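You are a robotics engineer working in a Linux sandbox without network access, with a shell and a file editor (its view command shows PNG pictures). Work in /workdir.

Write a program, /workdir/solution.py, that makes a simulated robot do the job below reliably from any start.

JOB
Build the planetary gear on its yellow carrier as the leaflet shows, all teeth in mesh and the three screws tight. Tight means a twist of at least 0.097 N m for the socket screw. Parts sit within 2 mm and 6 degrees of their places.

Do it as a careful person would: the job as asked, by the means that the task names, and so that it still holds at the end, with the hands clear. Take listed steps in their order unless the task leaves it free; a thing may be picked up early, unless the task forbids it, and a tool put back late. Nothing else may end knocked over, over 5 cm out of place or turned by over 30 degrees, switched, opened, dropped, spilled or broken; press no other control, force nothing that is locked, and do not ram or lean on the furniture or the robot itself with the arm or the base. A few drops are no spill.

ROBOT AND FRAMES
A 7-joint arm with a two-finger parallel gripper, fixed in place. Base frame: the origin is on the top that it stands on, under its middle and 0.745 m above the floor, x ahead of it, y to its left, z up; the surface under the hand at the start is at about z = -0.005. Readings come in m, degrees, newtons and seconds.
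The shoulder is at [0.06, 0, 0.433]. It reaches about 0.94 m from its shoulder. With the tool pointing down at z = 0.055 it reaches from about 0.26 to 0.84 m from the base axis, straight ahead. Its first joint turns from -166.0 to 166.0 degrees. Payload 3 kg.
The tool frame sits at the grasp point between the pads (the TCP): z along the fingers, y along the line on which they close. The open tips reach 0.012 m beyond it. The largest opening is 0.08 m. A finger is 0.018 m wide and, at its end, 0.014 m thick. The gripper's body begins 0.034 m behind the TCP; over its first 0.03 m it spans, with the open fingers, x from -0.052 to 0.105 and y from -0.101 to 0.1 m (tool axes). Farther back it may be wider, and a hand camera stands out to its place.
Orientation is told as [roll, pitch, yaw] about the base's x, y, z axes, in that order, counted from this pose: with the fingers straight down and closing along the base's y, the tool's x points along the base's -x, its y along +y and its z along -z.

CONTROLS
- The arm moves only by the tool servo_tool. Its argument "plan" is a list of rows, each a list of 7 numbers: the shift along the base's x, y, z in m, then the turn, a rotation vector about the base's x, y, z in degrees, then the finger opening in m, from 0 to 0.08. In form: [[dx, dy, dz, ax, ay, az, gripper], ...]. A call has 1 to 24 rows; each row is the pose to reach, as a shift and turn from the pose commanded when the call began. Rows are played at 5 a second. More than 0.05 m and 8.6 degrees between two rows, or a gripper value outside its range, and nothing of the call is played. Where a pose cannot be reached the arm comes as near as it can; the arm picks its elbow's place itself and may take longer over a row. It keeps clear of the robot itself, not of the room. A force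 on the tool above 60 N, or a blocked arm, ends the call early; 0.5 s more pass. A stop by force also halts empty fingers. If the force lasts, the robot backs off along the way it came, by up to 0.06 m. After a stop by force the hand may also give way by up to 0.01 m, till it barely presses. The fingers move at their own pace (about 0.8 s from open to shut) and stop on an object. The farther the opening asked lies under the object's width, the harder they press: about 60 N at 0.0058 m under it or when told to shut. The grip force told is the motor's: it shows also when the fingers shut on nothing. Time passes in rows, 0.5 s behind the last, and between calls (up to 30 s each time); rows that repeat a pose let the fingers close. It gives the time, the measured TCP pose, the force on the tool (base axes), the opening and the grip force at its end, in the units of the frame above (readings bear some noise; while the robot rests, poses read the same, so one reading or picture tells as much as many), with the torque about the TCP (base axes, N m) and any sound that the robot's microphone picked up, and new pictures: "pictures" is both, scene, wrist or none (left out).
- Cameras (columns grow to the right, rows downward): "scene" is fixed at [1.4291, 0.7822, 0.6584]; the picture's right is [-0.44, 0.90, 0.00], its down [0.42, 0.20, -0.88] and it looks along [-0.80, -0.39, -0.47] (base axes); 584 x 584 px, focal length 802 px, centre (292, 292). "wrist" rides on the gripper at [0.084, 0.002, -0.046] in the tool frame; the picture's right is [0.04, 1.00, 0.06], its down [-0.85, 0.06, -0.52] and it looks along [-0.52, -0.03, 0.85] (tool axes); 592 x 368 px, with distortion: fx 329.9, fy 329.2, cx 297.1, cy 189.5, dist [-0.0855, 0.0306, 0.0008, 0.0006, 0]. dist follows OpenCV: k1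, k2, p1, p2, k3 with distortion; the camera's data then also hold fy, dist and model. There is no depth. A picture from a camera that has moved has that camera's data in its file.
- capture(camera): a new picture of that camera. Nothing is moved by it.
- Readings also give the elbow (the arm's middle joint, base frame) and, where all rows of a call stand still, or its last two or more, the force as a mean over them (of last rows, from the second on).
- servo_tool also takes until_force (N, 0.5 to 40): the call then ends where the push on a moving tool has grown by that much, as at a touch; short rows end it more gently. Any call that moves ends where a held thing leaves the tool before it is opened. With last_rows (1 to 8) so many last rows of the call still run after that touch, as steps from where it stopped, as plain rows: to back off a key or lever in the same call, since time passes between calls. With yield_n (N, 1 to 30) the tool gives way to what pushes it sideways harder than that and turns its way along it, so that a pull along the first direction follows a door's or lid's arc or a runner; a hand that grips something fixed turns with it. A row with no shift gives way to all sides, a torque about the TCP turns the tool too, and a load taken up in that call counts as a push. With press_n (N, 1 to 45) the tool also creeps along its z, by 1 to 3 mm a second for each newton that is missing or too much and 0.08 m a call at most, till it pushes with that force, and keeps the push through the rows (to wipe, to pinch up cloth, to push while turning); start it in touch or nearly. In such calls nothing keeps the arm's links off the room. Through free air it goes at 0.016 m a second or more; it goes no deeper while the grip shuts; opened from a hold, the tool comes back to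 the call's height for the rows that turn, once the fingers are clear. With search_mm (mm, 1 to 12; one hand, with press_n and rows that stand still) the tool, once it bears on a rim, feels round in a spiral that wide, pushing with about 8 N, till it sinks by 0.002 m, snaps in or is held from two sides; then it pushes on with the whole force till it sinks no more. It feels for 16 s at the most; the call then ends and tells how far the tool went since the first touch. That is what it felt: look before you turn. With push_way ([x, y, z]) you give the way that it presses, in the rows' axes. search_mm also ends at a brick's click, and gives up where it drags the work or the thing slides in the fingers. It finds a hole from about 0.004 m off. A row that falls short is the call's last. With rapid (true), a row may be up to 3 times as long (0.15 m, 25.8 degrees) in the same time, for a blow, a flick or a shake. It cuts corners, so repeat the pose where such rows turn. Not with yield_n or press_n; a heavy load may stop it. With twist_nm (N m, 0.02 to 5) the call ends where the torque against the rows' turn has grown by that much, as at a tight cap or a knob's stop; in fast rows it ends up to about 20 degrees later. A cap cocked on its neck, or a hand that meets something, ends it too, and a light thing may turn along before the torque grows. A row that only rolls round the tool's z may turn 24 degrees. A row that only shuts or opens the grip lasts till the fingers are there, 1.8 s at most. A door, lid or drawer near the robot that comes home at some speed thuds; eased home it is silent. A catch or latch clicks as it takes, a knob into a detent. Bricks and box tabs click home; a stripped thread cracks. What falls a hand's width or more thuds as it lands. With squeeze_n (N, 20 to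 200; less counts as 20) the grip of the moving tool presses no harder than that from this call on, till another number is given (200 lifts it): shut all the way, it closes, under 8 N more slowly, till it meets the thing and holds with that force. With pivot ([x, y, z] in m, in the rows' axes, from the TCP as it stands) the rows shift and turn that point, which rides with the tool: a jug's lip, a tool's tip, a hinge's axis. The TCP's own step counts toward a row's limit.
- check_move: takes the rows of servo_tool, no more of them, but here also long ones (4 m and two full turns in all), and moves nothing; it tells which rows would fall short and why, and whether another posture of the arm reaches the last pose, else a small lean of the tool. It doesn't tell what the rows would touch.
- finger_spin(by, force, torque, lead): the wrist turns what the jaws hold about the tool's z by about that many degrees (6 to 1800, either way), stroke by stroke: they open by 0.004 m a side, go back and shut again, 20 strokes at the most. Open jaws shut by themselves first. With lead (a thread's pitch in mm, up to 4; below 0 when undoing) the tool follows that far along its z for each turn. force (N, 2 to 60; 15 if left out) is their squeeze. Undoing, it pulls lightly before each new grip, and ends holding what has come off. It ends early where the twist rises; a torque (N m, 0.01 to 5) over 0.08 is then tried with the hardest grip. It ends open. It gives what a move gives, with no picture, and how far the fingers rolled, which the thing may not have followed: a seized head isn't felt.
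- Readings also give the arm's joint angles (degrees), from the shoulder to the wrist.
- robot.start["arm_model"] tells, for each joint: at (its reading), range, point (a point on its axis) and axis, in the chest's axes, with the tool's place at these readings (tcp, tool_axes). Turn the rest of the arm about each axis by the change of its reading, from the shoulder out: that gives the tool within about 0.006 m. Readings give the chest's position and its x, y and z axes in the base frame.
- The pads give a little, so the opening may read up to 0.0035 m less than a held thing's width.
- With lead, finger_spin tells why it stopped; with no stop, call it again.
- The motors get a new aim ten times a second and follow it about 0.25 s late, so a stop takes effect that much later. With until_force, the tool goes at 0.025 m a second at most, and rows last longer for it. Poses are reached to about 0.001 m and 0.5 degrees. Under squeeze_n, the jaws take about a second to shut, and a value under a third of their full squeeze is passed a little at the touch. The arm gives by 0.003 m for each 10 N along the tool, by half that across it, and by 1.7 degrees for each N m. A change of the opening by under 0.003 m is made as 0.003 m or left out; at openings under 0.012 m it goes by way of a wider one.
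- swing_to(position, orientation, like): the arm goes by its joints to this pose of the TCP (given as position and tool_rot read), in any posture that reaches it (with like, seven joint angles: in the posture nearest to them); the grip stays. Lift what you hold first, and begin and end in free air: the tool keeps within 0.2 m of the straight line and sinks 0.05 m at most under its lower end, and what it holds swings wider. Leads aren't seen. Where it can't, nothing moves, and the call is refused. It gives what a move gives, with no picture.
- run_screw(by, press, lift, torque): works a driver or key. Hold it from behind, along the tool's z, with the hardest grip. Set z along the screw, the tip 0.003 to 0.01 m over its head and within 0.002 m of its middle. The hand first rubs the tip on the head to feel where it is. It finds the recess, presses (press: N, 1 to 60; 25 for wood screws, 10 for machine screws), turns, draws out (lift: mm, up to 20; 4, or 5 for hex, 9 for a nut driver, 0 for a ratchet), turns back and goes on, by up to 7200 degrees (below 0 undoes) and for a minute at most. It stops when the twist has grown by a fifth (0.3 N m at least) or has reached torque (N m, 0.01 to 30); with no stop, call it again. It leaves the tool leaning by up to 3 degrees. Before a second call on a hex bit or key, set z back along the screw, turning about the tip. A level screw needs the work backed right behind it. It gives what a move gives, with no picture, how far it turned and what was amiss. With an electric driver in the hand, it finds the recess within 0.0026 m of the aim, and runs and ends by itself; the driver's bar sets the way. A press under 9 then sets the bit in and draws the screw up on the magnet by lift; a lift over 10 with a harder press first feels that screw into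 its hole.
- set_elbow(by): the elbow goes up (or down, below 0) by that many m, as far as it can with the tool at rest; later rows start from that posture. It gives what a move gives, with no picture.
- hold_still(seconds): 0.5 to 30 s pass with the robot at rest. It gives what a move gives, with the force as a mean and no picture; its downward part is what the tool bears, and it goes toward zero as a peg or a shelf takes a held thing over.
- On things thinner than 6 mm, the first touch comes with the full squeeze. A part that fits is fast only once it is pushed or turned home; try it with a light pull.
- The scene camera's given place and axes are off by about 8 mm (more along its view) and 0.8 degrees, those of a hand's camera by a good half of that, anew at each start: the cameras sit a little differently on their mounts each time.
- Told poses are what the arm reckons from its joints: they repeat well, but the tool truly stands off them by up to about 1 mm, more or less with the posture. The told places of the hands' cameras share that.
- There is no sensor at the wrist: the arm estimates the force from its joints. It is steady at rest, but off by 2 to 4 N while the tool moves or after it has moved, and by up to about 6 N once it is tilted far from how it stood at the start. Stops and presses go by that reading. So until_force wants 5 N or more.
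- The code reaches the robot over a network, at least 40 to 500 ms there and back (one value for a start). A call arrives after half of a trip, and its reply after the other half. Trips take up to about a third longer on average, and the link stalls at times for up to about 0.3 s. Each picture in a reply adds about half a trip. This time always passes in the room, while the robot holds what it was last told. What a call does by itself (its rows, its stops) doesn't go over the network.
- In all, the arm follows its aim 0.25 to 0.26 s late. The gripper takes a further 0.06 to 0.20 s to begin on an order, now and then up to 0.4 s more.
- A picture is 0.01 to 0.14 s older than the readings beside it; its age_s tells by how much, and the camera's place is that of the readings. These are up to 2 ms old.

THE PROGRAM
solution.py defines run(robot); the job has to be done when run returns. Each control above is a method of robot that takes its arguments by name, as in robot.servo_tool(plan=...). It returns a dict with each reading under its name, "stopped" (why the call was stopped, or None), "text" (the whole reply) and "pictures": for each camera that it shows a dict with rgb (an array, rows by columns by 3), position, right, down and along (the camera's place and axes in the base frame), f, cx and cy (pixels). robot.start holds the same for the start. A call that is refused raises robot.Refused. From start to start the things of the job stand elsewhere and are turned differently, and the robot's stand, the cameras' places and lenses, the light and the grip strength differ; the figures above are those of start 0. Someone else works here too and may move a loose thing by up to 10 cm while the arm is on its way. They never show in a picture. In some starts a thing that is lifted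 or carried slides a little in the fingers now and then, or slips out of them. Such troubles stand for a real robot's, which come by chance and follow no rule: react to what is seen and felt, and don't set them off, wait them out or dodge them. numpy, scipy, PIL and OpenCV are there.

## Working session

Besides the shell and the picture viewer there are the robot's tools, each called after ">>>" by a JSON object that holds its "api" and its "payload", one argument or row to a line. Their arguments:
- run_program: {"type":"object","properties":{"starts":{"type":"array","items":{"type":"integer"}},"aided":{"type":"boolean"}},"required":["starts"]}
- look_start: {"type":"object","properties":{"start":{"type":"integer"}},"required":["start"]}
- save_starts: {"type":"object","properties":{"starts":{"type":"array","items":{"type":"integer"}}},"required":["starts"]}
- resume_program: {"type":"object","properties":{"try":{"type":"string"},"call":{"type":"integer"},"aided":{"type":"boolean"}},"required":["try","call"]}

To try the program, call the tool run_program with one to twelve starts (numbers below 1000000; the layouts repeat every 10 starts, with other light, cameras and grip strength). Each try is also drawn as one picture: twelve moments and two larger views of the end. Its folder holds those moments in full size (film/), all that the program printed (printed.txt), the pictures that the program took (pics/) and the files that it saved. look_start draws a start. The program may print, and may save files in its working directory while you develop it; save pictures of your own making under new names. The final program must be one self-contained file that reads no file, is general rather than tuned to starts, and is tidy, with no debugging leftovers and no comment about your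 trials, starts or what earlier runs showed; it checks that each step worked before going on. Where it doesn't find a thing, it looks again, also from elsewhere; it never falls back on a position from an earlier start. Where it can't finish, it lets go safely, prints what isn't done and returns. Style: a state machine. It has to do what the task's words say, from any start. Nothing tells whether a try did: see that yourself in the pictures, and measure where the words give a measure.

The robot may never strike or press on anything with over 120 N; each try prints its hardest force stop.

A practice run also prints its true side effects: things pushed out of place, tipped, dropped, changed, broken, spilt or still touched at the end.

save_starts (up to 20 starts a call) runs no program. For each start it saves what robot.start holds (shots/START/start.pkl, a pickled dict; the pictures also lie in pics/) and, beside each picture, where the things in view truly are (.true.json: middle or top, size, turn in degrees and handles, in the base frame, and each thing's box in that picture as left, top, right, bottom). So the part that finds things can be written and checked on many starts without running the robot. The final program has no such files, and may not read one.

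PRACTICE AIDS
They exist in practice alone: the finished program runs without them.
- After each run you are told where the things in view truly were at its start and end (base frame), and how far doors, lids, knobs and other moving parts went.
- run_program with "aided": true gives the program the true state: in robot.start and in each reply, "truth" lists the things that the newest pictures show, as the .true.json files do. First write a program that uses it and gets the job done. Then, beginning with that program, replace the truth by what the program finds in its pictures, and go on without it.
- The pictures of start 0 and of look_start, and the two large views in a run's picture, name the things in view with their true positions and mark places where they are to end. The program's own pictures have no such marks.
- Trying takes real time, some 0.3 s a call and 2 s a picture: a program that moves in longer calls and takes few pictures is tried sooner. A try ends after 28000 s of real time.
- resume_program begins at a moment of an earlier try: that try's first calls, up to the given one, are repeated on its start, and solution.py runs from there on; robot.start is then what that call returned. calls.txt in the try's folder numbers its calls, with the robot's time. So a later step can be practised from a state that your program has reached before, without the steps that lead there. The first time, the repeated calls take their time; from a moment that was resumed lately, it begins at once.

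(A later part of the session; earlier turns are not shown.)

```bash
cd /workdir && cat src/h_job.py
```

```text
# ---------------------------------------------------------------------------- the job

def stirred(pose, reach, part):
    """Poses that press a little below this one while they circle, and rock the teeth of a part that has some."""
    phase = np.arange(1, 25) / 24
    size = reach * np.interp(phase, (0, 0.6, 0.85, 1), (0.4, 1, 1, 0))
    count, radius, _ = part.kind.teeth
    angles = np.degrees(size / (radius * part.unit)) * np.sin(4 * np.pi * phase) if count else 0 * phase
    shifts = heading(1080 * phase) * size[:, None] - np.outer(0.6 + 1.6 * phase, UP * MM)
    return shifted(turned(pose, angles, part.top), shifts)


class Job:
    """The states of the job. Each does one step, checks it and returns the next state."""

    def __init__(self, robot):
        self.robot = robot
        self.bench = Bench(robot)
        self.arm, self.body = self.bench.arm, self.bench.body
        self.views = []
        self.calibrated = False
        self.kind = self.number = self.part = None  # what is being fitted, and on which pin
        self.hold = self.pick = self.put = None  # how it is held, and the poses that take and seat it
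        self.rise = 0.0  # how far above its seat the fingers have to let go
        self.proud = np.inf  # how far the head of the screw stands off the keeper
        self.done = set()  # what is fitted and has passed its check
        self.setbacks = 0  # since the last step that worked
        self.shunned = []  # the yaws of the hand at these setbacks

    # ---- getting to know the bench

    def find_carrier(self):
        bench = self.bench
        spots = [spot for picture in self.robot.start["pictures"].values() for spot in spot_carrier(View(picture))]
        spots = [spot for _, spot in sorted(spots, key=lambda peak: -peak[0])]
        spots += list(heading(np.array([0, 35, -35, 70, -70])) * 0.5 + UP * (BENCH_GUESS + CARRIER_HEIGHT))
        for spot in spots:
            view = bench.look_down_at(spot, 0.39, SURVEY_HEIGHT)
            for _, centre in spot_carrier(view) if view else ():
                found = find_bolt_circle(view, Carrier(centre), 0.03)
                if found:
                    bench.carrier = found[0]
                    self.views = [view] + bench.overview(30, 0.3)
                    bench.leaflet = bench.leaflet or find_leaflet(self.views, bench.carrier)
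                    return self.calibrate_camera
        raise Trouble("the carrier is not found")

    def calibrate_camera(self):
        bench, views = self.bench, []
        centre = bench.carrier.centre
        stands = ((-80, 0, 0.22), (0, 0, 0.19), (0, 35, 0.2), (0, 15, 0.3),
                  (90, 0, 0.2), (180, 0, 0.2), (180, 20, 0.2), (90, 30, 0.2))
        for yaw, pitch, distance in stands:
            yaws = bearing(centre[:2] - SHOULDER) + yaw + np.array([0, -20, 20])
            poses = self.body.aimed_at(centre, distance, poses_at(centre, yaws, [pitch, pitch - 10, pitch + 10]))
            pose = bench.easiest(poses, np.array([0, 1, 1, 1, 2, 2, 1, 2, 2]) / 2, 0.029)
            if pose is not None:
                bench.travel(pose)
                views.append(bench.snap())
        bench.mount, bench.carrier = calibrate(views, bench.carrier)
        bench.cast = colour_cast(views, bench.carrier)
        NOTE("calibrated", bench.mount, bench.carrier, bench.cast)
        rough, bench.leaflet = bench.leaflet, None
        for view in self.views:
            bench.correct(view)
        bench.leaflet = find_leaflet(self.views, bench.carrier) or rough
        for view in self.views:
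            bench.correct(view)
        self.calibrated = True
        return self.find_parts

    def find_parts(self):
        bench, close = self.bench, []
        views, self.views = self.views, []
        for turn, distance, feet in ((30, 0.3, ()), (0, 0.36, (0,)), (15, 0.16, (0, 9))):
            if feet or not views:
                views += bench.overview(turn, distance)
            feet = (0, 9) if self.setbacks else feet
            bench.take_stock(views, feet)
            for part in sorted(bench.loose, key=lambda part: apart(part.top, self.arm.pose)):
                if all(apart(part.top, spot) > 0.075 for spot in close):
                    near = [other.top for other in bench.loose if apart(other.top, part.top) < 0.09]
                    close.append(np.mean(near, axis=0))
                    view = bench.look_down_at(close[-1], 0.27, bench.carrier.bench + 0.17)
                    views += [view] * bool(view)
            complete = bench.take_stock(views, feet)
            screws = np.array([part.top for part in bench.loose if part.kind is SCREW])
            if len(screws) == 3 and apart(screws, screws.mean(axis=0)).max() < 0.045:
                bench.key = find_key(views, bench.carrier, screws)
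            NOTE("key", bench.key, "leaflet", bench.leaflet)
            if complete:
                break
        return self.choose_part

    # ---- planning

    def opening(self, spare):
        return self.kind.grip[0] * self.bench.unit + 2 * spare

    def raised(self, poses):
        """Where the part is off its peg or out of its hole."""
        return shifted(poses, UP * (22 if self.kind is SCREW else 16) * MM)

    def viewing(self, poses):
        """Where the camera has the part in view on the way to these grips."""
        poses = backed_off(poses, 0.055 + 1.2 * self.kind.radius * MM)
        poses[..., 2] = np.maximum(poses[..., 2], self.bench.carrier.bench + TALLEST_PART + TIP)
        return poses

    def above_work(self, pose):
        """The pose lifted until the part is over all that is built, even if it has slid down in the fingers."""
        bench, centre = self.bench, self.bench.carrier.centre
        highest = max(post.top[2] for post in bench.obstacles()
                      if isinstance(post, Post) and apart(post.top, centre) < BOLT_CIRCLE)
        hang = (self.kind.grip[1] - self.kind.seat) * bench.unit
        return at_height(pose, self.put[2] + highest - centre[2] + hang + 8 * MM)

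    def second_stand(self, front):
        """A pose with the hand turned alike that sees the part from another side, as steeply as can be."""
        part = self.part
        sight = front[:3] + tool_axes(front) @ self.body.lens - part.top
        distance = np.linalg.norm(sight)
        slant, side, far = np.reshape(np.meshgrid(range(5, 50, 5), range(0, 360, 30), (0.85, 1.1, 1.4)), (3, -1, 1))
        ways = heading(front[3] + side[:, 0]) * np.sin(np.radians(slant)) + UP * np.cos(np.radians(slant))
        poses = self.body.with_lens_at(part.top + ways * far * distance, np.tile(front, (len(ways), 1)))
        useful = self.body.sees(part.top + spokes(8) * (part.kind.radius + 7) * part.unit, poses)
        useful &= ways @ sight / distance < np.cos(np.radians(20))
        stand = self.bench.easiest(poses, np.where(useful, ((slant / 20) ** 2 + 2 * far)[:, 0], np.inf), 0.01)
        return backed_off(front, 0.05) if stand is None else stand

    def plan_grasp(self, part):
        """The best way to take the part and to put it in, as (cost, hold, pose)."""
        bench, kind = self.bench, part.kind
        obstacles = bench.obstacles(without=part)
        twists = {PLANET: (90, -90), RING: (90, -90), KEEPER: range(0, 120, 15)}.get(kind, (0,))
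        best = (np.inf, None, None)
        for pitch in (0, 6, -6, 12, -12, 24, 32, 38, 44, 50, 56):
            lean = abs(pitch) / 15
            for twist in twists if lean < best[0] else ():
                hold = Hold(pitch, twist)
                poses = hold.poses(part, bench.carrier.bench + 0.8 * MM)
                stands = (shifted(poses, UP * 2 * MM), self.raised(poses), self.viewing(poses))
                gaps = np.min([self.body.clearance(stand, self.opening(3.5 * MM), obstacles) for stand in stands], axis=0)
                cost = lean + np.maximum(bench.strain(poses), bench.strain(stands[2]))
                cost += np.abs(poses[:, 3] - self.arm.pose[3]) / 300
                cost += (np.abs(wrap(poses[:, 3:4] - self.shunned)) < 30).sum(axis=1)
                cost += np.where(gaps > 1.5 * MM, 5 * MM / np.maximum(gaps, MM), np.inf)
                if cost.min() < best[0]:
                    cost += self.plan_fitting(part, hold)[0]
                    best = min(best, (cost.min(), hold, poses[cost.argmin()]), key=lambda plan: plan[0])
        return best

    def plan_fitting(self, part, hold):
        """The best pose to let go of the part in its seat, as (cost, pose, how far above the seat)."""
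        bench, obstacles = self.bench, self.bench.obstacles(without=part)
        seated = hold.poses(bench.seat(part.kind, self.number))
        strain = bench.strain(seated) + np.abs(seated[:, 3] - self.arm.pose[3]) / 300
        best = (np.inf, None, None)
        for penalty, rise in enumerate(np.array([0, 4, 7, 10, 13] if part.kind is RING else [0, 1, 2]) * MM):
            poses = shifted(seated, UP * rise)
            gaps, sides = (self.body.clearance(shifted(poses, UP * lift), self.opening(2 * MM), obstacles)
                           for lift in (0, 5 * MM))
            cost = strain + penalty / 2 + np.where(gaps > 0.4 * MM, 3 * MM / np.maximum(sides, MM / 2), np.inf)
            best = min(best, (cost.min(), poses[cost.argmin()], rise), key=lambda plan: plan[0])
        return best

    def seated_pose(self, yaw):
        """The pose near that yaw that has the part, as it was gripped, in its seat."""
        seat, count = self.bench.seat(self.kind, self.number), self.kind.teeth[0]
        turn = yaw - self.pick[3]
        if count:
            turn += wrap(seat.turn - self.part.turn - turn, 360 / count)
        return shifted(turned(self.pick, [turn], self.part.top)[0], seat.top - self.part.top)

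    def holds(self):
        return self.bench.load is not None and -3.6 * MM < self.arm.width - self.opening(0) < 1.5 * MM

    def shortfall(self):
        """How much lower the part in the hand has to go."""
        return self.arm.measured[2] - self.put[2] - self.rise

    def may_be_home(self):
        """Whether the part has left the fingers, or is in its seat if it has slid down in them."""
        return self.shortfall() < max(2 * MM, self.kind.grip[1] * self.bench.unit - self.rise) or not self.holds()

    # ---- one part after the other

    def choose_part(self):
        bench = self.bench
        for kind, number in bench.fitted:
            if (kind, number) not in self.done:
                self.kind, self.number = kind, number
                return self.reach_screw if kind is SCREW else self.check_seat
        self.kind = next((kind for kind in ORDER if bench.wanted(kind)), None)
        if self.kind is None:
            return self.stand_clear
        self.number = bench.wanted(self.kind)[0]
        parts = [part for part in bench.loose if part.kind is self.kind]
        NOTE("=====", self.kind.name, self.number)
        if not parts:
            raise Trouble(f"no {self.kind.name} is found")
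        plans = [(*self.plan_grasp(part), part) for part in parts]
        cost, self.hold, self.pick, self.part = min(plans, key=lambda plan: plan[0])
        NOTE("plan", cost, self.hold, self.pick)
        if not np.isfinite(cost):
            raise Trouble(f"no way to grip a {self.kind.name} is found")
        return self.look_at_part

    def look_at_part(self):
        bench, part = self.bench, self.part
        front = self.viewing(self.pick)
        views = []
        for pose in (self.second_stand(front), front):
            bench.travel(pose)
            views.append(bench.snap())
        found = measure(views, part, 7 * MM, (4 if self.setbacks else 2) * MM)
        if not found:
            bench.mistaken.append(part)
            raise Trouble(f"the {part.kind.name} is not where it was")
        part.top, part.turn = found.top, found.turn
        seen_from = self.pick
        cost, self.hold, self.pick = self.plan_grasp(part)
        NOTE("replan", cost, self.hold, self.pick)
        if not np.isfinite(cost):
            raise Trouble(f"no way to grip the {part.kind.name} is found")
        return self.grasp if np.abs(self.pick - seen_from)[3:].max() < 31 else self.look_at_part

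    def grasp(self):
        arm, bench, part = self.arm, self.bench, self.part
        arm.opening = self.opening(3.5 * MM)
        arm.go([self.viewing(self.pick)], 0.1)
        over = shifted(self.pick, UP * (part.kind.grip[1] + 5) * MM)
        if arm.feel(over) or arm.feel(self.pick) and arm.measured[2] > self.pick[2] + 1.5 * MM:
            raise Trouble(f"the hand met something at the {part.kind.name}")
        arm.shut(200 if part.kind is RING else 40)
        NOTE("grasped", arm.width / bench.unit, (arm.measured - self.pick) * [1000, 1000, 1000, 1, 1, 1])
        axes = tool_axes(arm.measured)
        part.top = part.top + axes[:, 1] * ((arm.measured - self.pick)[:3] @ axes[:, 1])
        self.pick = arm.measured
        rim = part.top + spokes(12) * part.kind.radius * part.unit - self.pick[:3]
        bench.load = np.vstack([rim, rim - UP * (part.kind.height + part.kind.grip[1]) * part.unit]) @ axes
        if not self.holds():
            raise Trouble(f"the {part.kind.name} is not in the fingers")
        bench.loose.remove(part)
        if not part.kind.foot:
            bench.bare.append(at_height(part.top, bench.carrier.bench))
        clear = shifted(self.viewing(arm.pose), UP * 0.01)
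        arm.go([self.raised(arm.pose)], 0.03)
        arm.go([clear], 0.1)
        return self.carry

    def carry(self):
        cost, self.put, self.rise = self.plan_fitting(self.part, self.hold)
        NOTE("fitting", cost, self.put, self.rise)
        if not np.isfinite(cost):
            raise Trouble(f"no way to fit the {self.kind.name} is found")
        self.bench.look_at_carrier(self.put)
        self.put = self.seated_pose(self.put[3])
        self.bench.travel(self.above_work(self.put))
        if not self.holds():
            raise Trouble(f"the {self.kind.name} has slipped out")
        return self.insert

    def insert(self):
        """Lowers the part, stirring it lightly wherever it meets the work."""
        arm, kind, seat = self.arm, self.kind, self.bench.seat(self.kind, self.number)
        entry = shifted(self.put, UP * (kind.entry - kind.seat) * seat.unit)
        bottom = shifted(self.put, UP * (self.rise - 1.5 * MM))
        if not arm.feel(shifted(entry, UP * 4 * MM)):
            arm.recentre(0.7)
            if not arm.feel(shifted(entry, -UP * 2.5 * MM)):
                arm.feel(bottom, 12)
        NOTE("inserted", True, (arm.measured - self.put) * [1000, 1000, 1000, 1, 1, 1])
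        reaches = [1.3 * MM, 1.3 * MM, 2 * MM, 2.7 * MM]
        while reaches and self.shortfall() > 2 * MM and self.holds():
            height = arm.measured[2]
            arm.play(stirred(at_height(self.put, height), reaches[0], seat))
            if arm.measured[2] < height - 1.2 * MM and self.shortfall() > 0:
                arm.feel(bottom, 12)
            if arm.measured[2] > height - 3 * MM:
                reaches.pop(0)
            NOTE("inserted", True, (arm.measured - self.put) * [1000, 1000, 1000, 1, 1, 1])
        return self.release if self.may_be_home() else self.coax

    def coax(self):
        """Presses the part on, feels round for the hole and rocks teeth into mesh."""
        arm, kind = self.arm, self.kind
        for reach in (2.5, 4.5) if kind is not WASHER else ():
            arm.play([arm.pose] * 2, press_n=9, search_mm=reach, push_way=[0, 0, -1])
            NOTE("searched", (arm.reading["stopped"] or "")[18:50], (arm.measured - self.put) * [1000, 1000, 1000, 1, 1, 1])
            if self.shortfall() > 2 * MM and kind in (SUN, RING, KEEPER):
                angles = np.degrees(reach / kind.teeth[1]) * np.sin(np.linspace(0, 4 * np.pi, 24))
                axis = self.bench.seat(kind, self.number).top
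                arm.play(turned(arm.pose, angles, axis), press_n=6, push_way=[0, 0, -1])
                NOTE("rocked", (arm.reading["stopped"] or "")[18:50], (arm.measured - self.put) * [1000, 1000, 1000, 1, 1, 1])
            if self.may_be_home():
                return self.release
        raise Trouble(f"the {kind.name} does not go in")

    def release(self):
        arm, bench = self.arm, self.bench
        arm.jaws(self.opening(2 * MM))
        bench.load = None
        bench.fitted.append((self.kind, self.number))
        arm.go([self.above_work(arm.pose)], 0.06)
        arm.opening = WIDE_OPEN
        return self.choose_part

    def upright_over(self, point, turn):
        """The easier of the two upright poses that have the tips on a point, closing across that bearing."""
        poses = poses_at(point + UP * TIP, [turn, turn + 180], [0])
        cost = np.max([self.bench.strain(poses + (0, 0, 0, side * STROKE / 2, 0, 0)) for side in (-1, 0, 1)], axis=0)
        cost += np.abs(poses[:, 3] - self.arm.pose[3]) / 300
        if not np.isfinite(cost.min()):
            raise Trouble("the work is out of reach")
        return poses[cost.argmin()]

    def touch(self, pose, opening, doubt):
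        """Comes down to a pose; tells how far above it the finger tips bear."""
        arm, over = self.arm, shifted(pose, UP * (doubt + 10 * MM))
        arm.jaws(opening)
        self.bench.travel(over)
        excess = arm.measured[2] - pose[2] if arm.feel(shifted(pose, -UP * 5 * MM)) else -np.inf
        arm.go([over], 0.06)
        return excess

    def check_seat(self):
        """Presses on the part and feels whether it is down in its seat."""
        bench, kind = self.bench, self.kind
        seat = bench.seat(kind, self.number)
        bench.look_at_carrier(self.upright_over(seat.top, seat.turn))
        seat = bench.seat(kind, self.number)
        turns, out = (seat.turn + 120 * np.arange(3), RING.radius - 4) if kind is RING else ([seat.turn], 0)
        excess = [self.touch(self.upright_over(seat.top + heading(turn) * out * seat.unit, turn),
                             kind.grip[2] * seat.unit, (kind.entry - kind.seat) * seat.unit) for turn in turns]
        NOTE("seat", np.array(excess) / MM)
        if np.abs(excess).max() > 2.2 * MM:
            bench.fitted.remove((kind, self.number))
            if max(excess) > 0:
                bench.loose.append(replace(seat, top=seat.top + UP * np.mean(np.maximum(excess, 0))))
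            raise Trouble(f"the {kind.name} is not in its seat")
        return self.succeed

    def succeed(self):
        self.done.add((self.kind, self.number))
        self.setbacks, self.shunned = 0, []
        self.bench.rise(self.bench.carrier.bench + 0.11, 0.08)
        self.arm.jaws(WIDE_OPEN)
        return self.choose_part

    # ---- the screws

    def reach_screw(self):
        """Feels the keeper beside the screw, so that the fingers can work just clear of it."""
        bench = self.bench
        seat = bench.seat(SCREW, self.number)
        bench.look_at_carrier(self.upright_over(seat.top, seat.turn))
        seat = bench.seat(SCREW, self.number)
        stand = self.upright_over(at_height(seat.top, bench.carrier.centre[2] + SCREW.entry * seat.unit), seat.turn)
        excess = self.touch(stand, self.opening(2.3 * MM), 10 * MM)
        NOTE("keeper", excess / MM)
        if abs(excess) > 4 * MM:
            raise Trouble("the fingers do not get down to the keeper")
        self.put = shifted(stand, UP * excess)
        self.proud = np.inf
        return self.gauge_screw

    def gauge_screw(self):
        """Feels how far the head still stands off the keeper."""
        arm, head = self.arm, SCREW_HEAD * self.bench.carrier.scale
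        over = shifted(self.put, UP * (head + 10 * MM))
        arm.go([at_height(arm.pose, over[2]), over], 0.06)
        arm.shut(20)
        arm.feel(shifted(self.put, UP * (head - 3 * MM)), 6)
        before, self.proud = self.proud, arm.measured[2] - self.put[2] - head
        NOTE("proud", self.proud / MM)
        arm.go([shifted(self.put, UP * (head + self.proud + 3 * MM))], 0.06)
        arm.jaws(self.opening(2.3 * MM))
        if self.proud < -2 * MM:
            self.bench.fitted.remove((SCREW, self.number))
            raise Trouble("the screw is not in its hole")
        if self.proud > max(0.8 * MM, before - 0.3 * MM):
            raise Trouble("the screw does not go down")
        if arm.feel(shifted(self.put, UP * 1.7 * MM)):
            raise Trouble("the fingers met something at the screw")
        sinking = 0.3 * MM < self.proud < before - 0.3 * MM
        return self.run_down if self.proud > 0.8 * MM or sinking else self.tighten

    def run_down(self):
        """Turns the screw down with a light grip, which slips once the head bears."""
        arm, wide = self.arm, self.opening(2.3 * MM)
        angles = np.array([-1, 1, 3, 3, 3, 1, -1, -3, -3, -3]) * STROKE / 6
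        strokes = turned(arm.pose, np.tile(angles, 2))
        turns = self.proud / (SCREW_LEAD * self.bench.carrier.scale)
        for _ in range(int(turns * 360 / (2 * STROKE)) + 2):
            stopped = arm.play(strokes, np.tile([wide] * 4 + [0] * 5 + [wide], 2), squeeze_n=20)
            if stopped or apart(arm.measured, arm.pose) > 2.5 * MM:
                raise Trouble("the fingers met something at the screw")
        return self.gauge_screw

    def hard_stroke(self, end, length, **stop):
        """Turns the screw with the hardest grip and opens again; tells whether the twist ended the stroke."""
        arm = self.arm
        arm.go(turned(end, [length]))
        arm.shut(200)
        stopped = arm.play(turned(end, np.linspace(length, 0, length // (3 if stop else 8) + 2)), **stop)
        arm.jaws(self.opening(2.3 * MM))
        arm.go([end])
        if stopped and "torque" not in stopped:
            raise Trouble("the fingers met something at the screw")
        return bool(stopped)

    def tighten(self):
        """Ever longer hard strokes, until the wrist feels the twist or the whole work begins to turn along."""
        bench = self.bench
        end = turned(shifted(self.put, UP * 0.8 * MM), [-HARD_STROKES[-1] / 2])[0]
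        self.arm.go([end])
        first = bench.snap()
        TRUE(self, "before")
        for stop in [{}] + [{"twist_nm": TIGHT}] * 3:
            for length in HARD_STROKES:
                firm = self.hard_stroke(end, length, **stop)
                dragged = turn_between(first, bench.snap(), bench.carrier, end[:3])
                TRUE(self, firm or not stop, dragged)
                if firm or dragged < -2:
                    bench.carrier.centre = swung(bench.carrier.centre, dragged, end[:3])
                    bench.carrier.turn += dragged
                    TRUE(self, "end")
                    return self.succeed
        raise Trouble("the screw does not get tight")

    # ---- when a step has not worked

    def back_away(self):
        if self.bench.carrier:
            self.bench.rise(max(self.bench.carrier.bench + 0.18, self.arm.pose[2] + 0.01), 0.06)

    def resting_pose(self):
        """Where to set the part down: on a bare spot if it came off a peg, else where it was."""
        bench, kind = self.bench, self.kind
        for spot in bench.bare if kind.foot and kind is not SCREW else ():
            poses = self.hold.poses(replace(self.part, top=spot + UP * kind.height * bench.unit), spot[2])
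            gaps = self.body.clearance(shifted(poses, UP * 5 * MM), self.opening(3.5 * MM), bench.obstacles())
            cost = bench.strain(poses) + np.abs(poses[:, 3] - self.arm.pose[3]) / 300
            cost[gaps < 3 * MM] = np.inf
            if np.isfinite(cost.min()) and all(apart(part.top, spot) > 0.04 for part in bench.loose):
                return poses[cost.argmin()]
        return self.pick

    def let_go(self):
        """Sets down what is in the hand, and gets the hand clear."""
        arm, bench = self.arm, self.bench
        if self.holds():
            self.back_away()
            rest = self.resting_pose()
            bench.travel(self.viewing(rest))
            arm.feel(self.raised(rest))
            if arm.feel(shifted(rest, -UP * MM)) and self.kind is SCREW and arm.measured[2] > rest[2] + 4 * MM:
                arm.play([arm.pose] * 2, press_n=9, search_mm=4, push_way=[0, 0, -1])
        if bench.load is not None:
            arm.jaws(max(arm.width + 4 * MM, self.opening(2 * MM)))
        bench.load = None
        self.back_away()
        arm.jaws(WIDE_OPEN)

    def recover(self):
        """Gets clear and looks again. A part in the hand gets a second go before it is gripped anew."""
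        if self.holds() and self.setbacks % 2:
            self.back_away()
        else:
            self.shunned += [] if self.pick is None else [self.pick[3]]
            self.let_go()
        return self.find_carrier_again if self.calibrated else self.find_carrier

    def find_carrier_again(self):
        bench = self.bench
        for shift in (0, *spokes(4) * 0.1):
            view = bench.look_down_at(bench.carrier.centre + shift, 0.32, bench.carrier.bench + 0.17)
            if view and bench.sight_carrier(view, 0.13):
                return self.carry if self.holds() else self.find_parts
        raise Trouble("the carrier is not found")

    # ---- the end

    def stand_clear(self):
        self.let_go()

    def undone(self):
        counts = {kind: sum((kind, number) not in self.done for number in range(kind.count)) for kind in ORDER}
        return [f"{count} x {kind.name} not {'tight' if kind is SCREW else 'fitted'}"
                for kind, count in counts.items() if count]


def run(robot):
    job = Job(robot)
    state, reason = job.find_carrier, None
    while state:
        try:
            state = state()
        except (Trouble, robot.Refused) as trouble:
            NOTE("TROUBLE", trouble)
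            job.setbacks, reason = job.setbacks + 1, trouble
            state = job.recover if job.setbacks < 7 else job.stand_clear if job.setbacks < 9 else None
    if job.undone():
        print(f"Not done, because {reason}:", "; ".join(job.undone()))
```

```bash
cd /workdir && cat src/b_view.py src/e_parts.py src/e_tleaf.py
```

```text
# ---------------------------------------------------------------------------- pictures

class View:
    """A picture with its camera. Colours are logarithmic, so that light only adds to them."""

    def __init__(self, picture):
        self.told_place = np.array(picture["position"], dtype=float)
        axes = np.array([picture["right"], picture["down"], picture["along"]]).T
        self.told_axes = Rotation.from_matrix(axes).as_matrix()
        self.place, self.axes = self.told_place, self.told_axes
        self.focal = np.array([picture["f"], picture.get("fy", picture["f"])])
        self.middle = np.array([picture["cx"], picture["cy"]]) - 0.5
        self.dist = np.array(picture.get("dist", np.zeros(5)), dtype=float)
        smooth = cv2.GaussianBlur(np.asarray(picture["rgb"], dtype=np.float32), (0, 0), 0.6)
        self.image = np.log(smooth + 12)
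        self.cast = np.zeros(3, dtype=np.float32)

    def remount(self, mount):
        """Corrects the told camera by a shift and a turn in its own axes."""
        self.place = self.told_place + self.told_axes @ mount[:3]
        self.axes = self.told_axes @ Rotation.from_rotvec(mount[3:]).as_matrix()

    def blank(self, corners):
        """Takes out the pixels that a convex body hides."""
        pixels = self.pixels(corners, limit=9.0)
        pixels = pixels[pixels[:, 0] > -9000]
        if len(pixels) > 2:
            mask = np.zeros(self.image.shape[:2], np.uint8)
            cv2.fillConvexPoly(mask, cv2.convexHull(pixels.astype(np.int32)), 1)
            self.image[mask > 0] = np.nan

    def _distort(self, x, y):
        k1, k2, p1, p2, k3 = self.dist
        r2 = x * x + y * y
        gain = 1 + r2 * (k1 + r2 * (k2 + r2 * k3))
        return np.stack([x * gain + 2 * p1 * x * y + p2 * (r2 + 2 * x * x),
                         y * gain + p1 * (r2 + 2 * y * y) + 2 * p2 * x * y], axis=-1)

    def pixels(self, points, limit=2.5):
        local = (points - self.place) @ self.axes
        depth = np.maximum(local[..., 2], 1e-4)
        x, y = local[..., 0] / depth, local[..., 1] / depth
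        pixels = self._distort(x, y) * self.focal + self.middle
        pixels[x * x + y * y > limit] = -1e4
        return pixels

    def rays(self, pixels):
        wanted = (np.asarray(pixels) - self.middle) / self.focal
        plain = wanted.copy()
        for _ in range(10):
            plain += wanted - self._distort(plain[..., 0], plain[..., 1])
        return np.concatenate([plain, np.ones_like(plain[..., :1])], axis=-1) @ self.axes.T

    def to_height(self, points, height):
        """Slides points along their lines of sight to another height."""
        sight = points - self.place
        return self.place + sight * (height - self.place[2]) / sight[..., 2:]

    def colours(self, points):
        """The colour seen at each point; NaN where it is out of view."""
        pixels = self.pixels(points).astype(np.float32).reshape(-1, 2)
        rows = np.resize(pixels, (len(pixels) // 512 + 1, 512, 2))
        seen = cv2.remap(self.image, rows, None, cv2.INTER_LINEAR, borderValue=(np.nan,) * 3)
        return (seen.reshape(-1, 3)[:len(pixels)] - self.cast).reshape(points.shape)

    def grain(self, point):
        """The size of a pixel at that point."""
        return np.linalg.norm(point - self.place) / self.focal[0]


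class Plan:
    """A picture redrawn from above, on the level plane through a point."""

    def __init__(self, view, centre, reach, step):
        ticks = np.arange(-reach, reach + step / 2, step)
        x, y = np.meshgrid(ticks, ticks)
        self.points = np.stack([x, y, np.zeros_like(x)], axis=-1) + centre
        self.colours = view.colours(self.points)
        self.step = step

    def around(self, layer, radius, count):
        """For every cell, the layer's values at so many places on a circle round it."""
        layer = np.ascontiguousarray(layer, dtype=np.float32)
        flags = cv2.INTER_LINEAR | cv2.WARP_INVERSE_MAP
        return np.array([cv2.warpAffine(layer, np.array([[1, 0, x], [0, 1, y]]), layer.shape,
                                        flags=flags, borderValue=np.nan)
                         for x, y, _ in spokes(count) * radius / self.step])

    def peaks(self, score, least, spacing, most):
        """The best local maxima of a score, as (value, point)."""
        score = np.nan_to_num(score, nan=-9.0)
        tops = ndimage.maximum_filter(score, 2 * int(spacing / self.step) + 1)
        chosen = (score == tops) & (score > least)
        order = np.argsort(-score[chosen])[:most]
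        return list(zip(score[chosen][order], self.points[chosen][order]))


def yellowness(colours):
    return np.minimum(colours[..., 0], colours[..., 1]) - colours[..., 2]


def mixed(change, mix):
    """A change of colour along a mix of red, green and blue; with no mix, its size."""
    return np.linalg.norm(change, axis=-1) if mix is None else change @ mix


def share(contrast, enough):
    """How far a contrast is there all round (first axis), from 0 to 1."""
    return np.clip(np.nan_to_num(contrast) / enough, -0.5, 1).mean(axis=0)


def trace_circle(view, centre, radius, slack, mix, count):
    """Edge points near a level circle. A mix of colours rises outward there."""
    step = min(view.grain(centre) / 3, slack / 4)
    offsets = np.arange(-slack, slack + step / 2, step)
    ways = spokes(count)
    profile = np.exp(view.colours(centre + ways[:, None] * (radius + offsets)[:, None]))
    slope = ndimage.gaussian_filter1d(profile, 1.5, axis=1, order=1, mode="nearest")
    slope = mixed(slope, mix)
    seen = np.isfinite(slope).all(axis=1)
    slope = np.nan_to_num(slope)
    best = slope.argmax(axis=1)
    inner = np.clip(best, 1, len(offsets) - 2)
    before, top, after = (slope[np.arange(count), inner + k] for k in (-1, 0, 1))
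    fine = 0.5 * (after - before) / np.maximum(2 * top - before - after, 1e-6)
    good = seen & (best == inner) & (top * view.grain(centre) / step > 1.5)
    return (centre + ways * (radius + offsets[inner] + fine * step)[:, None])[good]


def fit_circle(points, centre, radius):
    """Middle, radius and scatter of the level circle through most of the points."""
    guess = np.array([centre[0], centre[1], radius])
    weight = np.ones(len(points))
    for _ in range(8):
        distance = apart(points, guess)
        slopes = np.column_stack([(points[:, :2] - guess[:2]) / distance[:, None], np.ones(len(points))])
        miss = distance - guess[2]
        change = np.linalg.lstsq(slopes * weight[:, None], miss * weight, rcond=1e-3)[0]
        guess += change
        miss = np.abs(miss - slopes @ change)
        weight = 1 / np.hypot(1, miss / (1.5 * np.median(miss) + 0.03 * MM))
    return np.array([guess[0], guess[1], centre[2]]), guess[2], np.median(miss)


# ---------------------------------------------------------------------------- the loose parts

RED, BLUE, DARK, COOL = (1, 0, 0), (0, 0, 1), (-1, 0, 0), (-1, 0, 1)
LIGHTER, DARKER = (0.5, 0.5, 0.5), (-0.5, -0.5, -0.5)
GREY = (-0.3, 0.22)
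ALL, FAR, NEAR = 0, 1, -1


@dataclass(frozen=True)
class Kind:
    """A kind of part. Lengths are nominal, in mm; depths count down from its top.

    A cue (mix, a, b, enough) says that a mix of colours is stronger on circle a than on circle b
    or, with no mix, that they differ. A circle is a radius, or a radius and a depth.
    An edge (radius, depth, mix, side) is a circle where the mix rises outward.
    """
    name: str
    count: int
    radius: float
    height: float
    foot: float  # how high above the bench it is laid out
    seat: float  # how high above the carrier's face its foot belongs
    entry: float  # the height at which its foot first meets the work
    grip: tuple  # the width between the pads, how deep the tips go, and the opening to press on its top
    warmth: tuple  # the range of red over blue on the first circle of its cues
    cues: tuple
    edges: tuple
    teeth: tuple = (0, 0, 0)  # their number, and the circle on which they show

    @property
    def central(self):
        return self.count == 1


BUTTON = Kind(
    "thrust button", 1, radius=10, height=8, foot=0, seat=-4, entry=0, grip=(20, 5, 0), warmth=GREY,
    cues=((BLUE, 8, 13, 0.5), (BLUE, 3, 19, 0.45)),
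    edges=((9.9, 0.7, DARKER, ALL),))
WASHER = Kind(
    "thrust washer", 3, radius=15, height=4, foot=18, seat=0, entry=36, grip=(30, 4.5, 18), warmth=(0.3, 3),
    cues=((RED, 9, 5.5, 0.3), (RED, 13, 5.5, 0.3), (None, 13, 17, 0.3)),
    edges=((14.7, 0.7, None, ALL), (6.9, 0.7, RED, ALL)))
BEARING = Kind(
    "needle bearing", 3, radius=9, height=20, foot=9, seat=4, entry=36, grip=(18, 12, 14.5), warmth=(0.35, 3),
    cues=((RED, 7.6, 4, 0.7), (None, 7.8, 11, 0.2)),
    edges=((6.6, 0.2, RED, ALL),))
PLANET = Kind(
    "planet gear", 3, radius=21, height=20, foot=9, seat=4, entry=36, grip=(41.5, 11, 24), warmth=GREY,
    cues=((BLUE, 12.5, 7.5, 0.8), (BLUE, 14.5, 23, 0.5)),
    edges=((10.5, 0, LIGHTER, ALL), (9.4, 1.2, LIGHTER, ALL)), teeth=(15, 17.5, 0.5))
SUN = Kind(
    "sun gear", 1, radius=17.5, height=62.5, foot=0, seat=4, entry=24, grip=(16, 20, 0), warmth=GREY,
    cues=((BLUE, 4, 10, 0.4), (COOL, (11, 42.5), (24, 42.5), 0.18), (BLUE, (11, 42.5), (19, 42.5), 0.2)),
    edges=((6.05, 0, None, ALL), (8, 2, None, ALL)), teeth=(12, 13.8, 43))
RING = Kind(
    "ring gear", 1, radius=62.7, height=24, foot=0, seat=0, entry=24, grip=(12, 19, 0), warmth=GREY,
    cues=((COOL, 59, 70, 0.2), (COOL, 59, 45, 0.2), (BLUE, 59, 50, 0.3)),
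    edges=((62.1, 0, (0.6, 0, -1), ALL),), teeth=(42, 53.8, 0.5))
COLLAR = Kind(
    "spacer collar", 3, radius=12, height=8, foot=18, seat=24, entry=36, grip=(24, 7, 16), warmth=GREY,
    cues=((DARK, 9, 18, 0.4), (COOL, 9, 18, 0.25), (COOL, 9, 1.5, 0.2)),
    edges=((12, 0.7, (1, 0, -0.5), FAR), (12, 7.3, (1, 0, -0.5), NEAR)))
KEEPER = Kind(
    "keeper plate", 1, radius=46, height=22, foot=0, seat=32, entry=66.5, grip=(32, 11, 21), warmth=(-3, -0.4),
    cues=((BLUE, 12, 6, 0.5), (COOL, 12, (52, 13), 0.4)),
    edges=((8.35, 0, BLUE, ALL),), teeth=(3, 34, 13.4))
SCREW = Kind(
    "socket screw", 3, radius=5, height=26, foot=3.5, seat=27, entry=40.6, grip=(10, 5.3, 0), warmth=(-0.3, 0.45),
    cues=((DARK, 3, 8, 0.7), (DARK, 3, 16, 0.8), (COOL, 3, 14, 0.15)),
    edges=((5, 0.4, LIGHTER, FAR), (5, 5.9, LIGHTER, NEAR)))
ORDER = (BUTTON, WASHER, BEARING, PLANET, SUN, RING, COLLAR, KEEPER, SCREW)


@dataclass(eq=False)
class Part:
    kind: Kind
    top: np.ndarray
    unit: float  # the true length of a nominal mm
    turn: float = 0.0  # the bearing of a tooth or arm

    def shape(self):
        kind, top, unit = self.kind, self.top, self.unit
        if kind is SUN:
            return [Post(top, 8 * unit), Post(top - UP * 42.5 * unit, kind.radius * unit)]
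        if kind is KEEPER:
            return [Post(top, 16 * unit), Post(top - UP * 13.4 * unit, kind.radius * unit)]
        return [Post(top, kind.radius * unit, 50 * unit if kind is RING else -1.0)]


def likeness(view, kind, unit, tops):
    """How much each place looks like the top of such a part, from 0 to 1."""
    alive = np.arange(len(tops))

    def ring(circle):
        radius, depth = np.append(circle, 0)[:2]
        return view.colours(tops[alive] + (spokes(12)[:, None] * radius - UP * depth) * unit)

    def mean(values):
        return np.nansum(values, axis=0) / np.maximum(np.isfinite(values).sum(axis=0), 8)

    warmth = -mean(ring(kind.cues[0][1]) @ COOL)
    score = np.clip(1 + np.minimum(warmth - kind.warmth[0], kind.warmth[1] - warmth) / 0.25, 0, 1)
    for mix, first, second, enough in kind.cues:
        alive = np.flatnonzero(score > 0.1)
        score[alive] *= mean(np.clip(mixed(ring(first) - ring(second), mix) / enough, -0.5, 1))
    return score * (score > 0.1)


def search(views, kind, unit, centre, reach):
    """Likely tops of such parts on the level of a point, as (score, point), the best first."""
    total, weight = 0.0, 0.0
    for view in views:
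        plan = Plan(view, centre, reach, 1.25 * MM)
        window = (int(2 * kind.radius * unit / plan.step) + 7,) * 2
        seen = cv2.blur(np.isfinite(plan.colours[..., 0]).astype(np.float32), window)
        spread = cv2.morphologyEx(np.nan_to_num(plan.colours), cv2.MORPH_GRADIENT, np.ones(window))
        busy = (seen > 0.6) & (spread.max(axis=2) > 0.4)
        score = np.zeros(seen.shape, np.float32)
        score[busy] = likeness(view, kind, unit, plan.points[busy])
        sight = view.place - plan.points
        worth = (seen > 0.6) * seen ** 4 * (0.4 * sight[..., 2] / (sight ** 2).sum(axis=-1)) ** 2
        total, weight = total + worth * cv2.dilate(score, np.ones((3, 3))), weight + worth
    return plan.peaks(cv2.GaussianBlur(total / (weight + 0.1), (0, 0), 0.7), 0.2, kind.radius * unit, 12)


def sharpest_top(views, part, reach, height_doubt):
    """The place near the part's at which its round edges have the most contrast."""
    ticks = np.arange(-reach, reach + 0.1 * MM, 0.5 * MM)
    shifts = np.stack(np.meshgrid(ticks, ticks, np.linspace(-2, 2, 11) * height_doubt), axis=-1).reshape(-1, 3)
    score = -0.01 * np.abs(shifts[:, 2] / height_doubt)
    for view in views:
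        for radius, depth, mix, side in part.kind.edges:
            ways = spokes(32)[side * spokes(32) @ (part.top - view.place) >= 0, None]
            rim = part.top + shifts + (ways * radius - UP * depth) * part.unit
            change = mixed(view.colours(rim + ways * 0.7 * MM) - view.colours(rim - ways * 0.7 * MM), mix)
            score = score + np.tanh(np.nan_to_num(change) / 0.5).mean(axis=0)
    return part.top + shifts[score.argmax()]


def fit_edges(views, part, top, slack, height_doubt):
    """The top that suits the edge points near a guess, and the least share of a circle that agrees in a view."""
    traces = []
    for view in views:
        for radius, depth, mix, side in part.kind.edges:
            centre = top - UP * depth * part.unit
            points = trace_circle(view, centre, radius * part.unit, slack, mix, 72)
            away = np.cos(np.radians(bearing(points - centre) - bearing(points - view.place)))
            traces.append((view, points[side * away >= 0], radius * part.unit, depth * part.unit))

    def misses(values):
        return [apart(view.to_height(points, values[2] - depth), values) - radius - values[3]
                for view, points, radius, depth in traces]

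    def robust_misses(values):
        off = np.concatenate(misses(values)) / (0.2 * MM)
        doubts = [2 * (values[2] - part.top[2]) / height_doubt, values[3] / (0.04 * MM)]
        return np.append(np.sign(off) * np.sqrt(np.log1p(off ** 2)), doubts)

    fit = least_squares(robust_misses, np.append(top, 0), x_scale=MM)
    hits = np.reshape([(np.abs(miss) < 0.35 * MM).sum() for miss in misses(fit.x)], (len(views), -1))
    return fit.x[:3], hits.sum(axis=1).min() / 72


def measure(views, part, reach, height_doubt):
    """The part where its round edges lie in close views, or None if it is not there."""
    kind, unit, top = part.kind, part.unit, sharpest_top(views, part, reach, height_doubt)
    for slack in (1.5 * MM, 1.1 * MM):
        top, support = fit_edges(views, part, top, slack, height_doubt)
    alike = max(likeness(view, kind, unit, top[None])[0] for view in views)
    turn, clarity = (arm_bearing if kind is KEEPER else tooth_bearing)(views, kind, unit, top)
    NOTE("measure", kind.name, top, "moved", (top - part.top) / MM, "alike", round(alike, 2), "support", round(support, 2), round(turn, 1), round(clarity, 2))
    if support < 0.35 or alike < 0.2 or clarity < 0.3 or abs(top[2] - part.top[2]) > 2.5 * height_doubt:
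        return None
    return replace(part, top=top, turn=turn)


def arm_bearing(views, kind, unit, top):
    """The bearing of one of the keeper's screw holes, and how clearly the three show, from 0 to 1."""
    _, radius, depth = kind.teeth
    angles = np.arange(0, 120, 0.2)
    holes = top - UP * depth * unit + heading(angles + [[0], [120], [240]]) * radius * unit
    inner, outer = (holes + spokes(16)[:, None, None] * size * unit for size in (2.9, 4.5))
    contrast = np.concatenate([(view.colours(outer) - view.colours(inner))[..., 2] for view in views])
    score = ndimage.gaussian_filter1d(np.nan_to_num(contrast).mean(axis=(0, 1)), 3, mode="wrap")
    return angles[score.argmax()], min(score.max() / 0.5, 1)


def tooth_bearing(views, kind, unit, top):
    """The bearing of one tooth, and how clearly the teeth show, from 0 to 1."""
    count, radius, depth = kind.teeth
    if not count:
        return 0.0, 1.0
    angles = np.arange(0, 360, 0.5)
    circles = top - UP * depth * unit + heading(angles) * (radius + np.linspace(-1, 1, 5))[:, None, None] * unit
    wave, power = 0, 1e-9
    for view in views:
        shade = view.colours(circles).mean(axis=0) @ BLUE
        seen = np.isfinite(shade)
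        shade = np.nan_to_num(shade)
        trend, cover = ndimage.uniform_filter1d([shade, seen], len(angles) // count, mode="wrap")
        ripple = (shade - trend) * (cover > 0.999)
        wave, power = wave + ripple @ np.exp(1j * count * np.radians(angles)), power + np.abs(ripple).sum()
    return np.angle(wave, deg=True) / count, abs(wave) / power


# ---------------------------------------------------------------------------- what stands in the way

def find_leaflet(views, carrier):
    """The leaflet's stand: a light sheet that leans back from an edge on the bench.

    A guess is the middle of that edge (x, y), its bearing and the sheet's size.
    """
    # Places on the outline, the way into the sheet there, and whether an edge belongs there.
    outline = np.array([(u, 0, 0, 1, 1) for u in np.linspace(-0.47, 0.47, 11)]
                       + [(side / 2, v, -side, 0, 1) for side in (-1, 1) for v in (0.08, 0.2, 0.35, 0.5)]
                       + [(side * u, 0, 0, 1, -1) for side in (-1, 1) for u in (0.53, 0.56, 0.6)])

    def axes_of(guesses):
        back, slope = heading(guesses[:, 2] + 90), np.radians(LEAFLET_SLOPE)
        return np.stack([heading(guesses[:, 2]), back * np.cos(slope) + UP * np.sin(slope)], axis=1)

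    def fitness(guesses, margin):
        feet = np.insert(guesses[:, :2], 2, carrier.bench, axis=1)[:, None]
        rim = outline[:, :2] * LEAFLET_SIZE[:2] * guesses[:, 3, None, None]
        inside, outside = (feet + (rim + outline[:, 2:4] * way) @ axes_of(guesses) for way in (margin, -margin))
        total, count = 0, 0.2
        for view in views:
            sheet, beside = view.colours(inside), view.colours(outside)
            light = np.clip((sheet - beside)[..., 2] / 0.45, 0, 1) * (np.ptp(sheet, axis=-1) < 0.3)
            total, count = total + np.nan_to_num(light), count + np.isfinite(light)
        return total / count @ outline[:, 4] / (outline[:, 4] > 0).sum()

    ticks = np.arange(-0.5, 0.5, 0.02)
    guesses = np.array([(*(carrier.centre[:2] + (x, y)), np.degrees(np.arctan2(y, x)) + turn, size)
                        for x in ticks for y in ticks if 0.1 < np.hypot(x, y) < 0.5
                        for turn in range(-150, -29, 5) for size in (0.95, 1.1)])
    steps = np.array(np.meshgrid(*[(0, -1, 1)] * 4)).reshape(4, -1).T * (0.5, 0.5, 200, 2.5)
    for margin in np.array([14, 11, 9, 7, 6, 5, 4, 4]) * MM:
        score = np.concatenate([fitness(batch, margin) for batch in np.array_split(guesses, len(guesses) // 4000 + 1)])
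        best = guesses[np.argsort(-score)[:8]]
        slid = [(*(best[0, :2] + heading(best[0, 2])[:2] * shift), best[0, 2], size)
                for shift in np.arange(-0.08, 0.08, 0.004) for size in np.arange(0.8, 1.3, 0.02)]
        guesses = np.vstack([*(best[:, None] + steps * margin), slid])
    if score.max() < 0.4:
        return None
    across, upward = axes_of(best)[0]
    axes = np.column_stack([across, upward, np.cross(upward, across)])
    half = LEAFLET_SIZE * best[0, 3] / 2
    return Box(np.append(best[0, :2], carrier.bench) + axes @ (half * (0, 1, 1)), half + 4 * MM, axes)


def find_key(views, carrier, screws):
    """The shape of the key, which stands with its red handle at one end of the row of screws."""
    unit = carrier.scale * MM
    middle = np.append(np.mean(screws, axis=0)[:2], carrier.bench)
    row = bearing(np.linalg.svd(screws[:, :2] - middle[:2])[2][0])
    axes = np.column_stack([heading(row), heading(row + 90), UP])

    def redness(handle):
        bar = handle + np.linspace(-0.7, 0.7, 9)[:, None] * axes[:, 1] * KEY_HANDLE[1] * unit
        return np.nanmedian([view.colours(bar) @ (1, -1, 0) for view in views] + [np.zeros(9)])

    handle = max((middle + axes @ (side * KEY_OFFSET, 0, KEY_HEIGHT) * unit for side in (1, -1)), key=redness)
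    return [Post(handle, 10 * unit), Box(handle, np.array(KEY_HANDLE) * unit + 3 * MM, axes)]
```

```bash
cd /workdir && cat dev/calls.py dev/spy.py dev/sm.py; ls runs/027_start40; python3 dev/calls.py 027_start40 284 300
```

```text
from lib import *
start,log=load('runs/'+sys.argv[1]); a,b=int(sys.argv[2]),int(sys.argv[3])
for i,(n,kw,r,st,tag) in list(enumerate(log,1))[a-1:b]:
    if 'position' in r: print(i,[x for x in st if x not in ('play','play_all')][-2:],{k:v for k,v in kw.items() if k!='plan'},len(kw.get('plan',[])),r['position'],r['tool_rot'],'F',r['contact_force'],'w',r['opening'],r['finger_force'],(r['stopped'] or '')[11:24])
    else: print(i,n)


_run = run
def run(robot):
    import pickle, time, traceback
    log = []
    class Spy:
        start = robot.start
        Refused = robot.Refused
        def __getattr__(self, name):
            def call(**kw):
                r = getattr(robot, name)(**kw)
                st = [f.name for f in traceback.extract_stack()[:-1]]
                log.append((name, kw, r, st[len(st) - 1 - st[::-1].index('run'):], _state() if name == 'capture' else {}))
                TAG['last'] = r; TAG['n'] = len(log); r['real'] = __import__('os').times().elapsed
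                extra = {k: v for k, v in r.items() if k not in KNOWN and not k.startswith('stopped')}
                if extra or r.get('stopped') and 'as was asked' not in r['stopped']: NOTE('!', st[-3], (r.get('stopped') or '')[:70], extra)
                return r
            return call
    try:
        _run(Spy())
    except BaseException:
        NOTE(traceback.format_exc())
        print('CRASH')
    finally:
        for e in log:
            for p in e[2]['pictures'].values():
                p['rgb'] = cv2.imencode('.png', p['rgb'])[1]
        pickle.dump((globals().get("_ST", robot.start), log), open('log.pkl', 'wb'))
        NOTE('cpu', round(time.process_time()))
TAG = {'n': 0}
KNOWN = ['real', 'text', 'time', 'position', 'tool_rot', 'contact_force', 'wrist_torque', 'opening', 'finger_force', 'joint angles', 'elbow', "joints allow a turn about the tool's z of", 'chest position', 'chest axes', 'truth', 'pictures', 'mean force', 'taken', 'every row is in reach', 'stops so far', 'the tool went since the first touch']
def restore(job, s):
    b = job.bench; K = {k.name: k for k in ORDER}
    mk = lambda p: Part(K[p[0]], np.array(p[1]), *p[2:])
    b.mount, b.cast, b.carrier = s['mount'], s['cast'], Carrier(*s['carrier'])
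    b.leaflet, b.key = s['leaflet'] and Box(*s['leaflet']), [Post(*s['key'][0]), Box(*s['key'][1])] if s['key'] and len(s['key']) == 2 else []
    b.fitted = [(K[k], n) for k, n in s['fitted']]; b.loose = [mk(p) for p in s['loose']]
    job.kind, job.number, job.pick, job.put = K.get(s['kind']), s['number'], s['pick'], s.get('put')
    job.done = {(K[k], n) for k, n in s.get('done', [f for f in s['fitted'] if 'screw' not in f[0]])}; job.calibrated = True
    b.bare, b.load, job.hold, job.rise = s.get('bare', []), s.get('load'), s.get('hold') and Hold(*s['hold']), s.get('rise', 0)
    job.part = s['part'] and next((p for p in b.loose if apart(p.top, s['part'][1]) < 1e-6), mk(s['part']))
_init = Job.__init__
def _keep(self, robot):
    _init(self, robot); TAG['job'] = self
Job.__init__ = _keep
def _state():
    j = TAG['job']; b = j.bench; c = b.carrier
    pp = lambda p: p and (p.kind.name, p.top.copy(), p.unit, p.turn)
    bb = lambda x: x and (x.centre, x.half, x.axes)
    return dict(mount=b.mount, cast=b.cast, carrier=c and (c.centre, c.turn, c.scale), kind=j.kind and j.kind.name, number=j.number,
                part=pp(j.part), pose=j.arm.measured, cmd=j.arm.pose.copy(), width=j.arm.width, fitted=[(k.name, n) for k, n in b.fitted],
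                loose=[pp(p) for p in b.loose], leaflet=bb(b.leaflet), key=b.key and [(b.key[0].top, b.key[0].radius), bb(b.key[1])], pick=j.pick, done=[(k.name, n) for k, n in j.done],
                put=j.put, bare=list(b.bare), load=b.load, hold=j.hold and (j.hold.pitch, j.hold.twist), rise=j.rise)
def NOTE(*a):
    import re
    text = re.sub(r'\s+', ' ', ' '.join(map(str, a)))
    text = re.sub(r'-?\d+\.\d{3,}(e-?\d+)?', lambda m: '%.4g' % round(float(m[0]), 4), text)
    with open('notes.txt', 'a') as f: print(TAG['n'], text, file=f)
np.set_printoptions(precision=4, suppress=True, linewidth=170, legacy='1.25')
if hasattr(Job, 'exp'):
    _exp = Job.exp
    def _guard(self):
        try: return _exp(self)
        except Exception as e: raise SystemError(e)
    Job.exp = _guard
def TRUE(job, *a):
    if 'truth' not in TAG['last']:
        TAG.setdefault('tr', []).append(a[-1] if a[0] else 'x')
        if a[0] == 'end': NOTE('tighten', TAG.pop('tr'))
        return
    r = TAG['last']
    if a[0] == 'before':
        job.robot.capture(camera='scene'); r = job.robot.capture(camera='wrist'); TAG['tr'] = []
    if a[0] == 'end': return NOTE('tighten', ' '.join(TAG['tr']))
    s = [t['yaw'] for t in r['truth'] if t['name'][:8] == 'socket s' and apart(t['centre'], job.put) < .02] + [np.nan]
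    c = [t['yaw'] for t in r['truth'] if t['name'][:8] == 'planet c'] + [np.nan]
    if a[0] == 'before': TAG['y0'] = (s[0], c[0]); return
    TAG['tr'].append('%s%.0f' % ('' if a[0] else 'x', wrap(TAG['y0'][0] - s[0])) + ('/%.1f/%.1f' % (wrap(c[0] - TAG['y0'][1]), a[1]) if a[1] or abs(wrap(c[0] - TAG['y0'][1])) > .5 else ''))
# compact summary of runs: sm.py PREFIX [-v]
import sys,glob,re
V='-v' in sys.argv
num=lambda s:[float(x) for x in re.findall(r'-?(?:\d+\.?\d*(?:e-?\d+)?|inf)',s)]
for d in sorted(glob.glob('/workdir/runs/'+sys.argv[1]+'*')):
    out=[]; cur=[]; odd=False
    def flush():
        global cur,odd
        if cur and (odd or V): out.append(' '.join(cur))
        cur=[]; odd=False
    for l in open(d+'/notes.txt'):
        n,_,l=l.strip().partition(' '); w=l.split(' ')[0]
        if w=='=====': flush(); t=l.split(); cur=[f"[{n}]"+(t[1] if t[1] in('planet','sun','ring','keeper') else t[2])+t[3]]
        elif w=='measure':
            v=num(l); bad=abs(v[5])>2.5 or v[6]<.35 or v[7]<.5 or v[9]<.45
            if V or bad: cur.append(f'z{v[5]:.1f},a{v[6]:.1f},s{v[7]:.1f}'+(f',c{v[9]}' if v[9]<.45 else '')); odd|=bad
        elif w=='replan': v=num(l); cur.append(f'p{v[1]:.0f}') if len(v)>1 and v[1] else 0
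        elif w=='inserted': v=num(l); cur.append(f"i{v[2]:.1f}"); odd|=v[2]>2 and 'True' in l
        elif w in('searched','rocked'): v=num(l[l.index('['):]); cur.append(f"{w}({v[0]:.1f},{v[1]:.1f},{v[2]:.1f})"); odd=True
        elif w=='seat': v=num(l); cur.append('seat'+','.join(f'{x:.1f}' for x in v)); odd|=max(map(abs,v))>1.5
        elif w in('keeper','proud'): cur.append(w[0]+'%.1f'%num(l)[0])
        elif w=='tighten': cur.append(l[8:].replace('0.0','0').replace(', ',' ').replace("'",'')); odd|=V or '-t' in sys.argv
        elif w=='carrier':
            v=num(l)
            if 'None' in l: cur.append('nocar'); odd=True
            elif max(abs(v[2]),abs(v[3]))>2.2 or abs(v[5])>1.5: cur.append(f'car({v[2]:.1f},{v[3]:.1f},{v[5]:.1f})'); odd=True
        elif w=='sync': v=num(l); cur.append('sync%.1f'%sum(x*x for x in v[:3])**.5)
        elif w=='swing': cur.append('swing'); odd=True
        elif w=='TROUBLE': cur.append(f'!!{n} '+l[8:110]); odd=True
        elif w=='Traceback': cur.append(l[-500:]); odd=True
        elif w=='!' and 'would fall' not in l and 'sank and' not in l and 'torque grew' not in l: cur.append(f'!{n}'+l[1:100]); odd=True
    flush(); print('##',d[14:],open(d+'/printed.txt').read().strip()[:150]); print(('\n' if V else ' | ').join(out))
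calls.txt
film
film.png
log.pkl
notes.txt
pics
printed.txt
solution.py
284 ['travel', 'go'] {} 8 [0.4903, 0.28, 0.2516] [0.1, 30.0, 0.2] F [-1.3, 0.7, 2.1] w 0.0799 0.0 
285 capture
286 check_move
287 ['travel', 'go'] {} 9 [0.6269, 0.5088, 0.3513] [0.0, 30.0, -44.7] F [-1.1, -2.1, 1.5] w 0.0799 0.2 
288 capture
289 check_move
290 ['travel', 'go'] {} 9 [0.3286, 0.4869, 0.3519] [-0.1, 30.0, -45.1] F [0.4, -2.5, 2.7] w 0.0799 0.0 
291 capture
292 check_move
293 ['travel', 'go'] {} 8 [0.1926, 0.2644, 0.3518] [0.1, 29.8, -0.1] F [-0.1, 1.0, 2.3] w 0.0799 0.1 
294 capture
295 check_move
296 ['travel', 'go'] {} 10 [0.3351, 0.1191, 0.3505] [0.3, 29.9, 0.1] F [1.0, -0.5, 1.1] w 0.0799 0.0 row 8: the ar
297 check_move
298 ['rise', 'go'] {} 3 [0.3347, 0.1191, 0.3605] [0.3, 30.0, 0.1] F [-0.9, -0.2, 1.3] w 0.0799 0.0 
299 ['let_go', 'jaws'] {} 3 [0.3348, 0.1191, 0.3605] [0.3, 30.0, 0.1] F [-1.0, -0.1, 1.3] w 0.0799 0.2 
300 check_move
```

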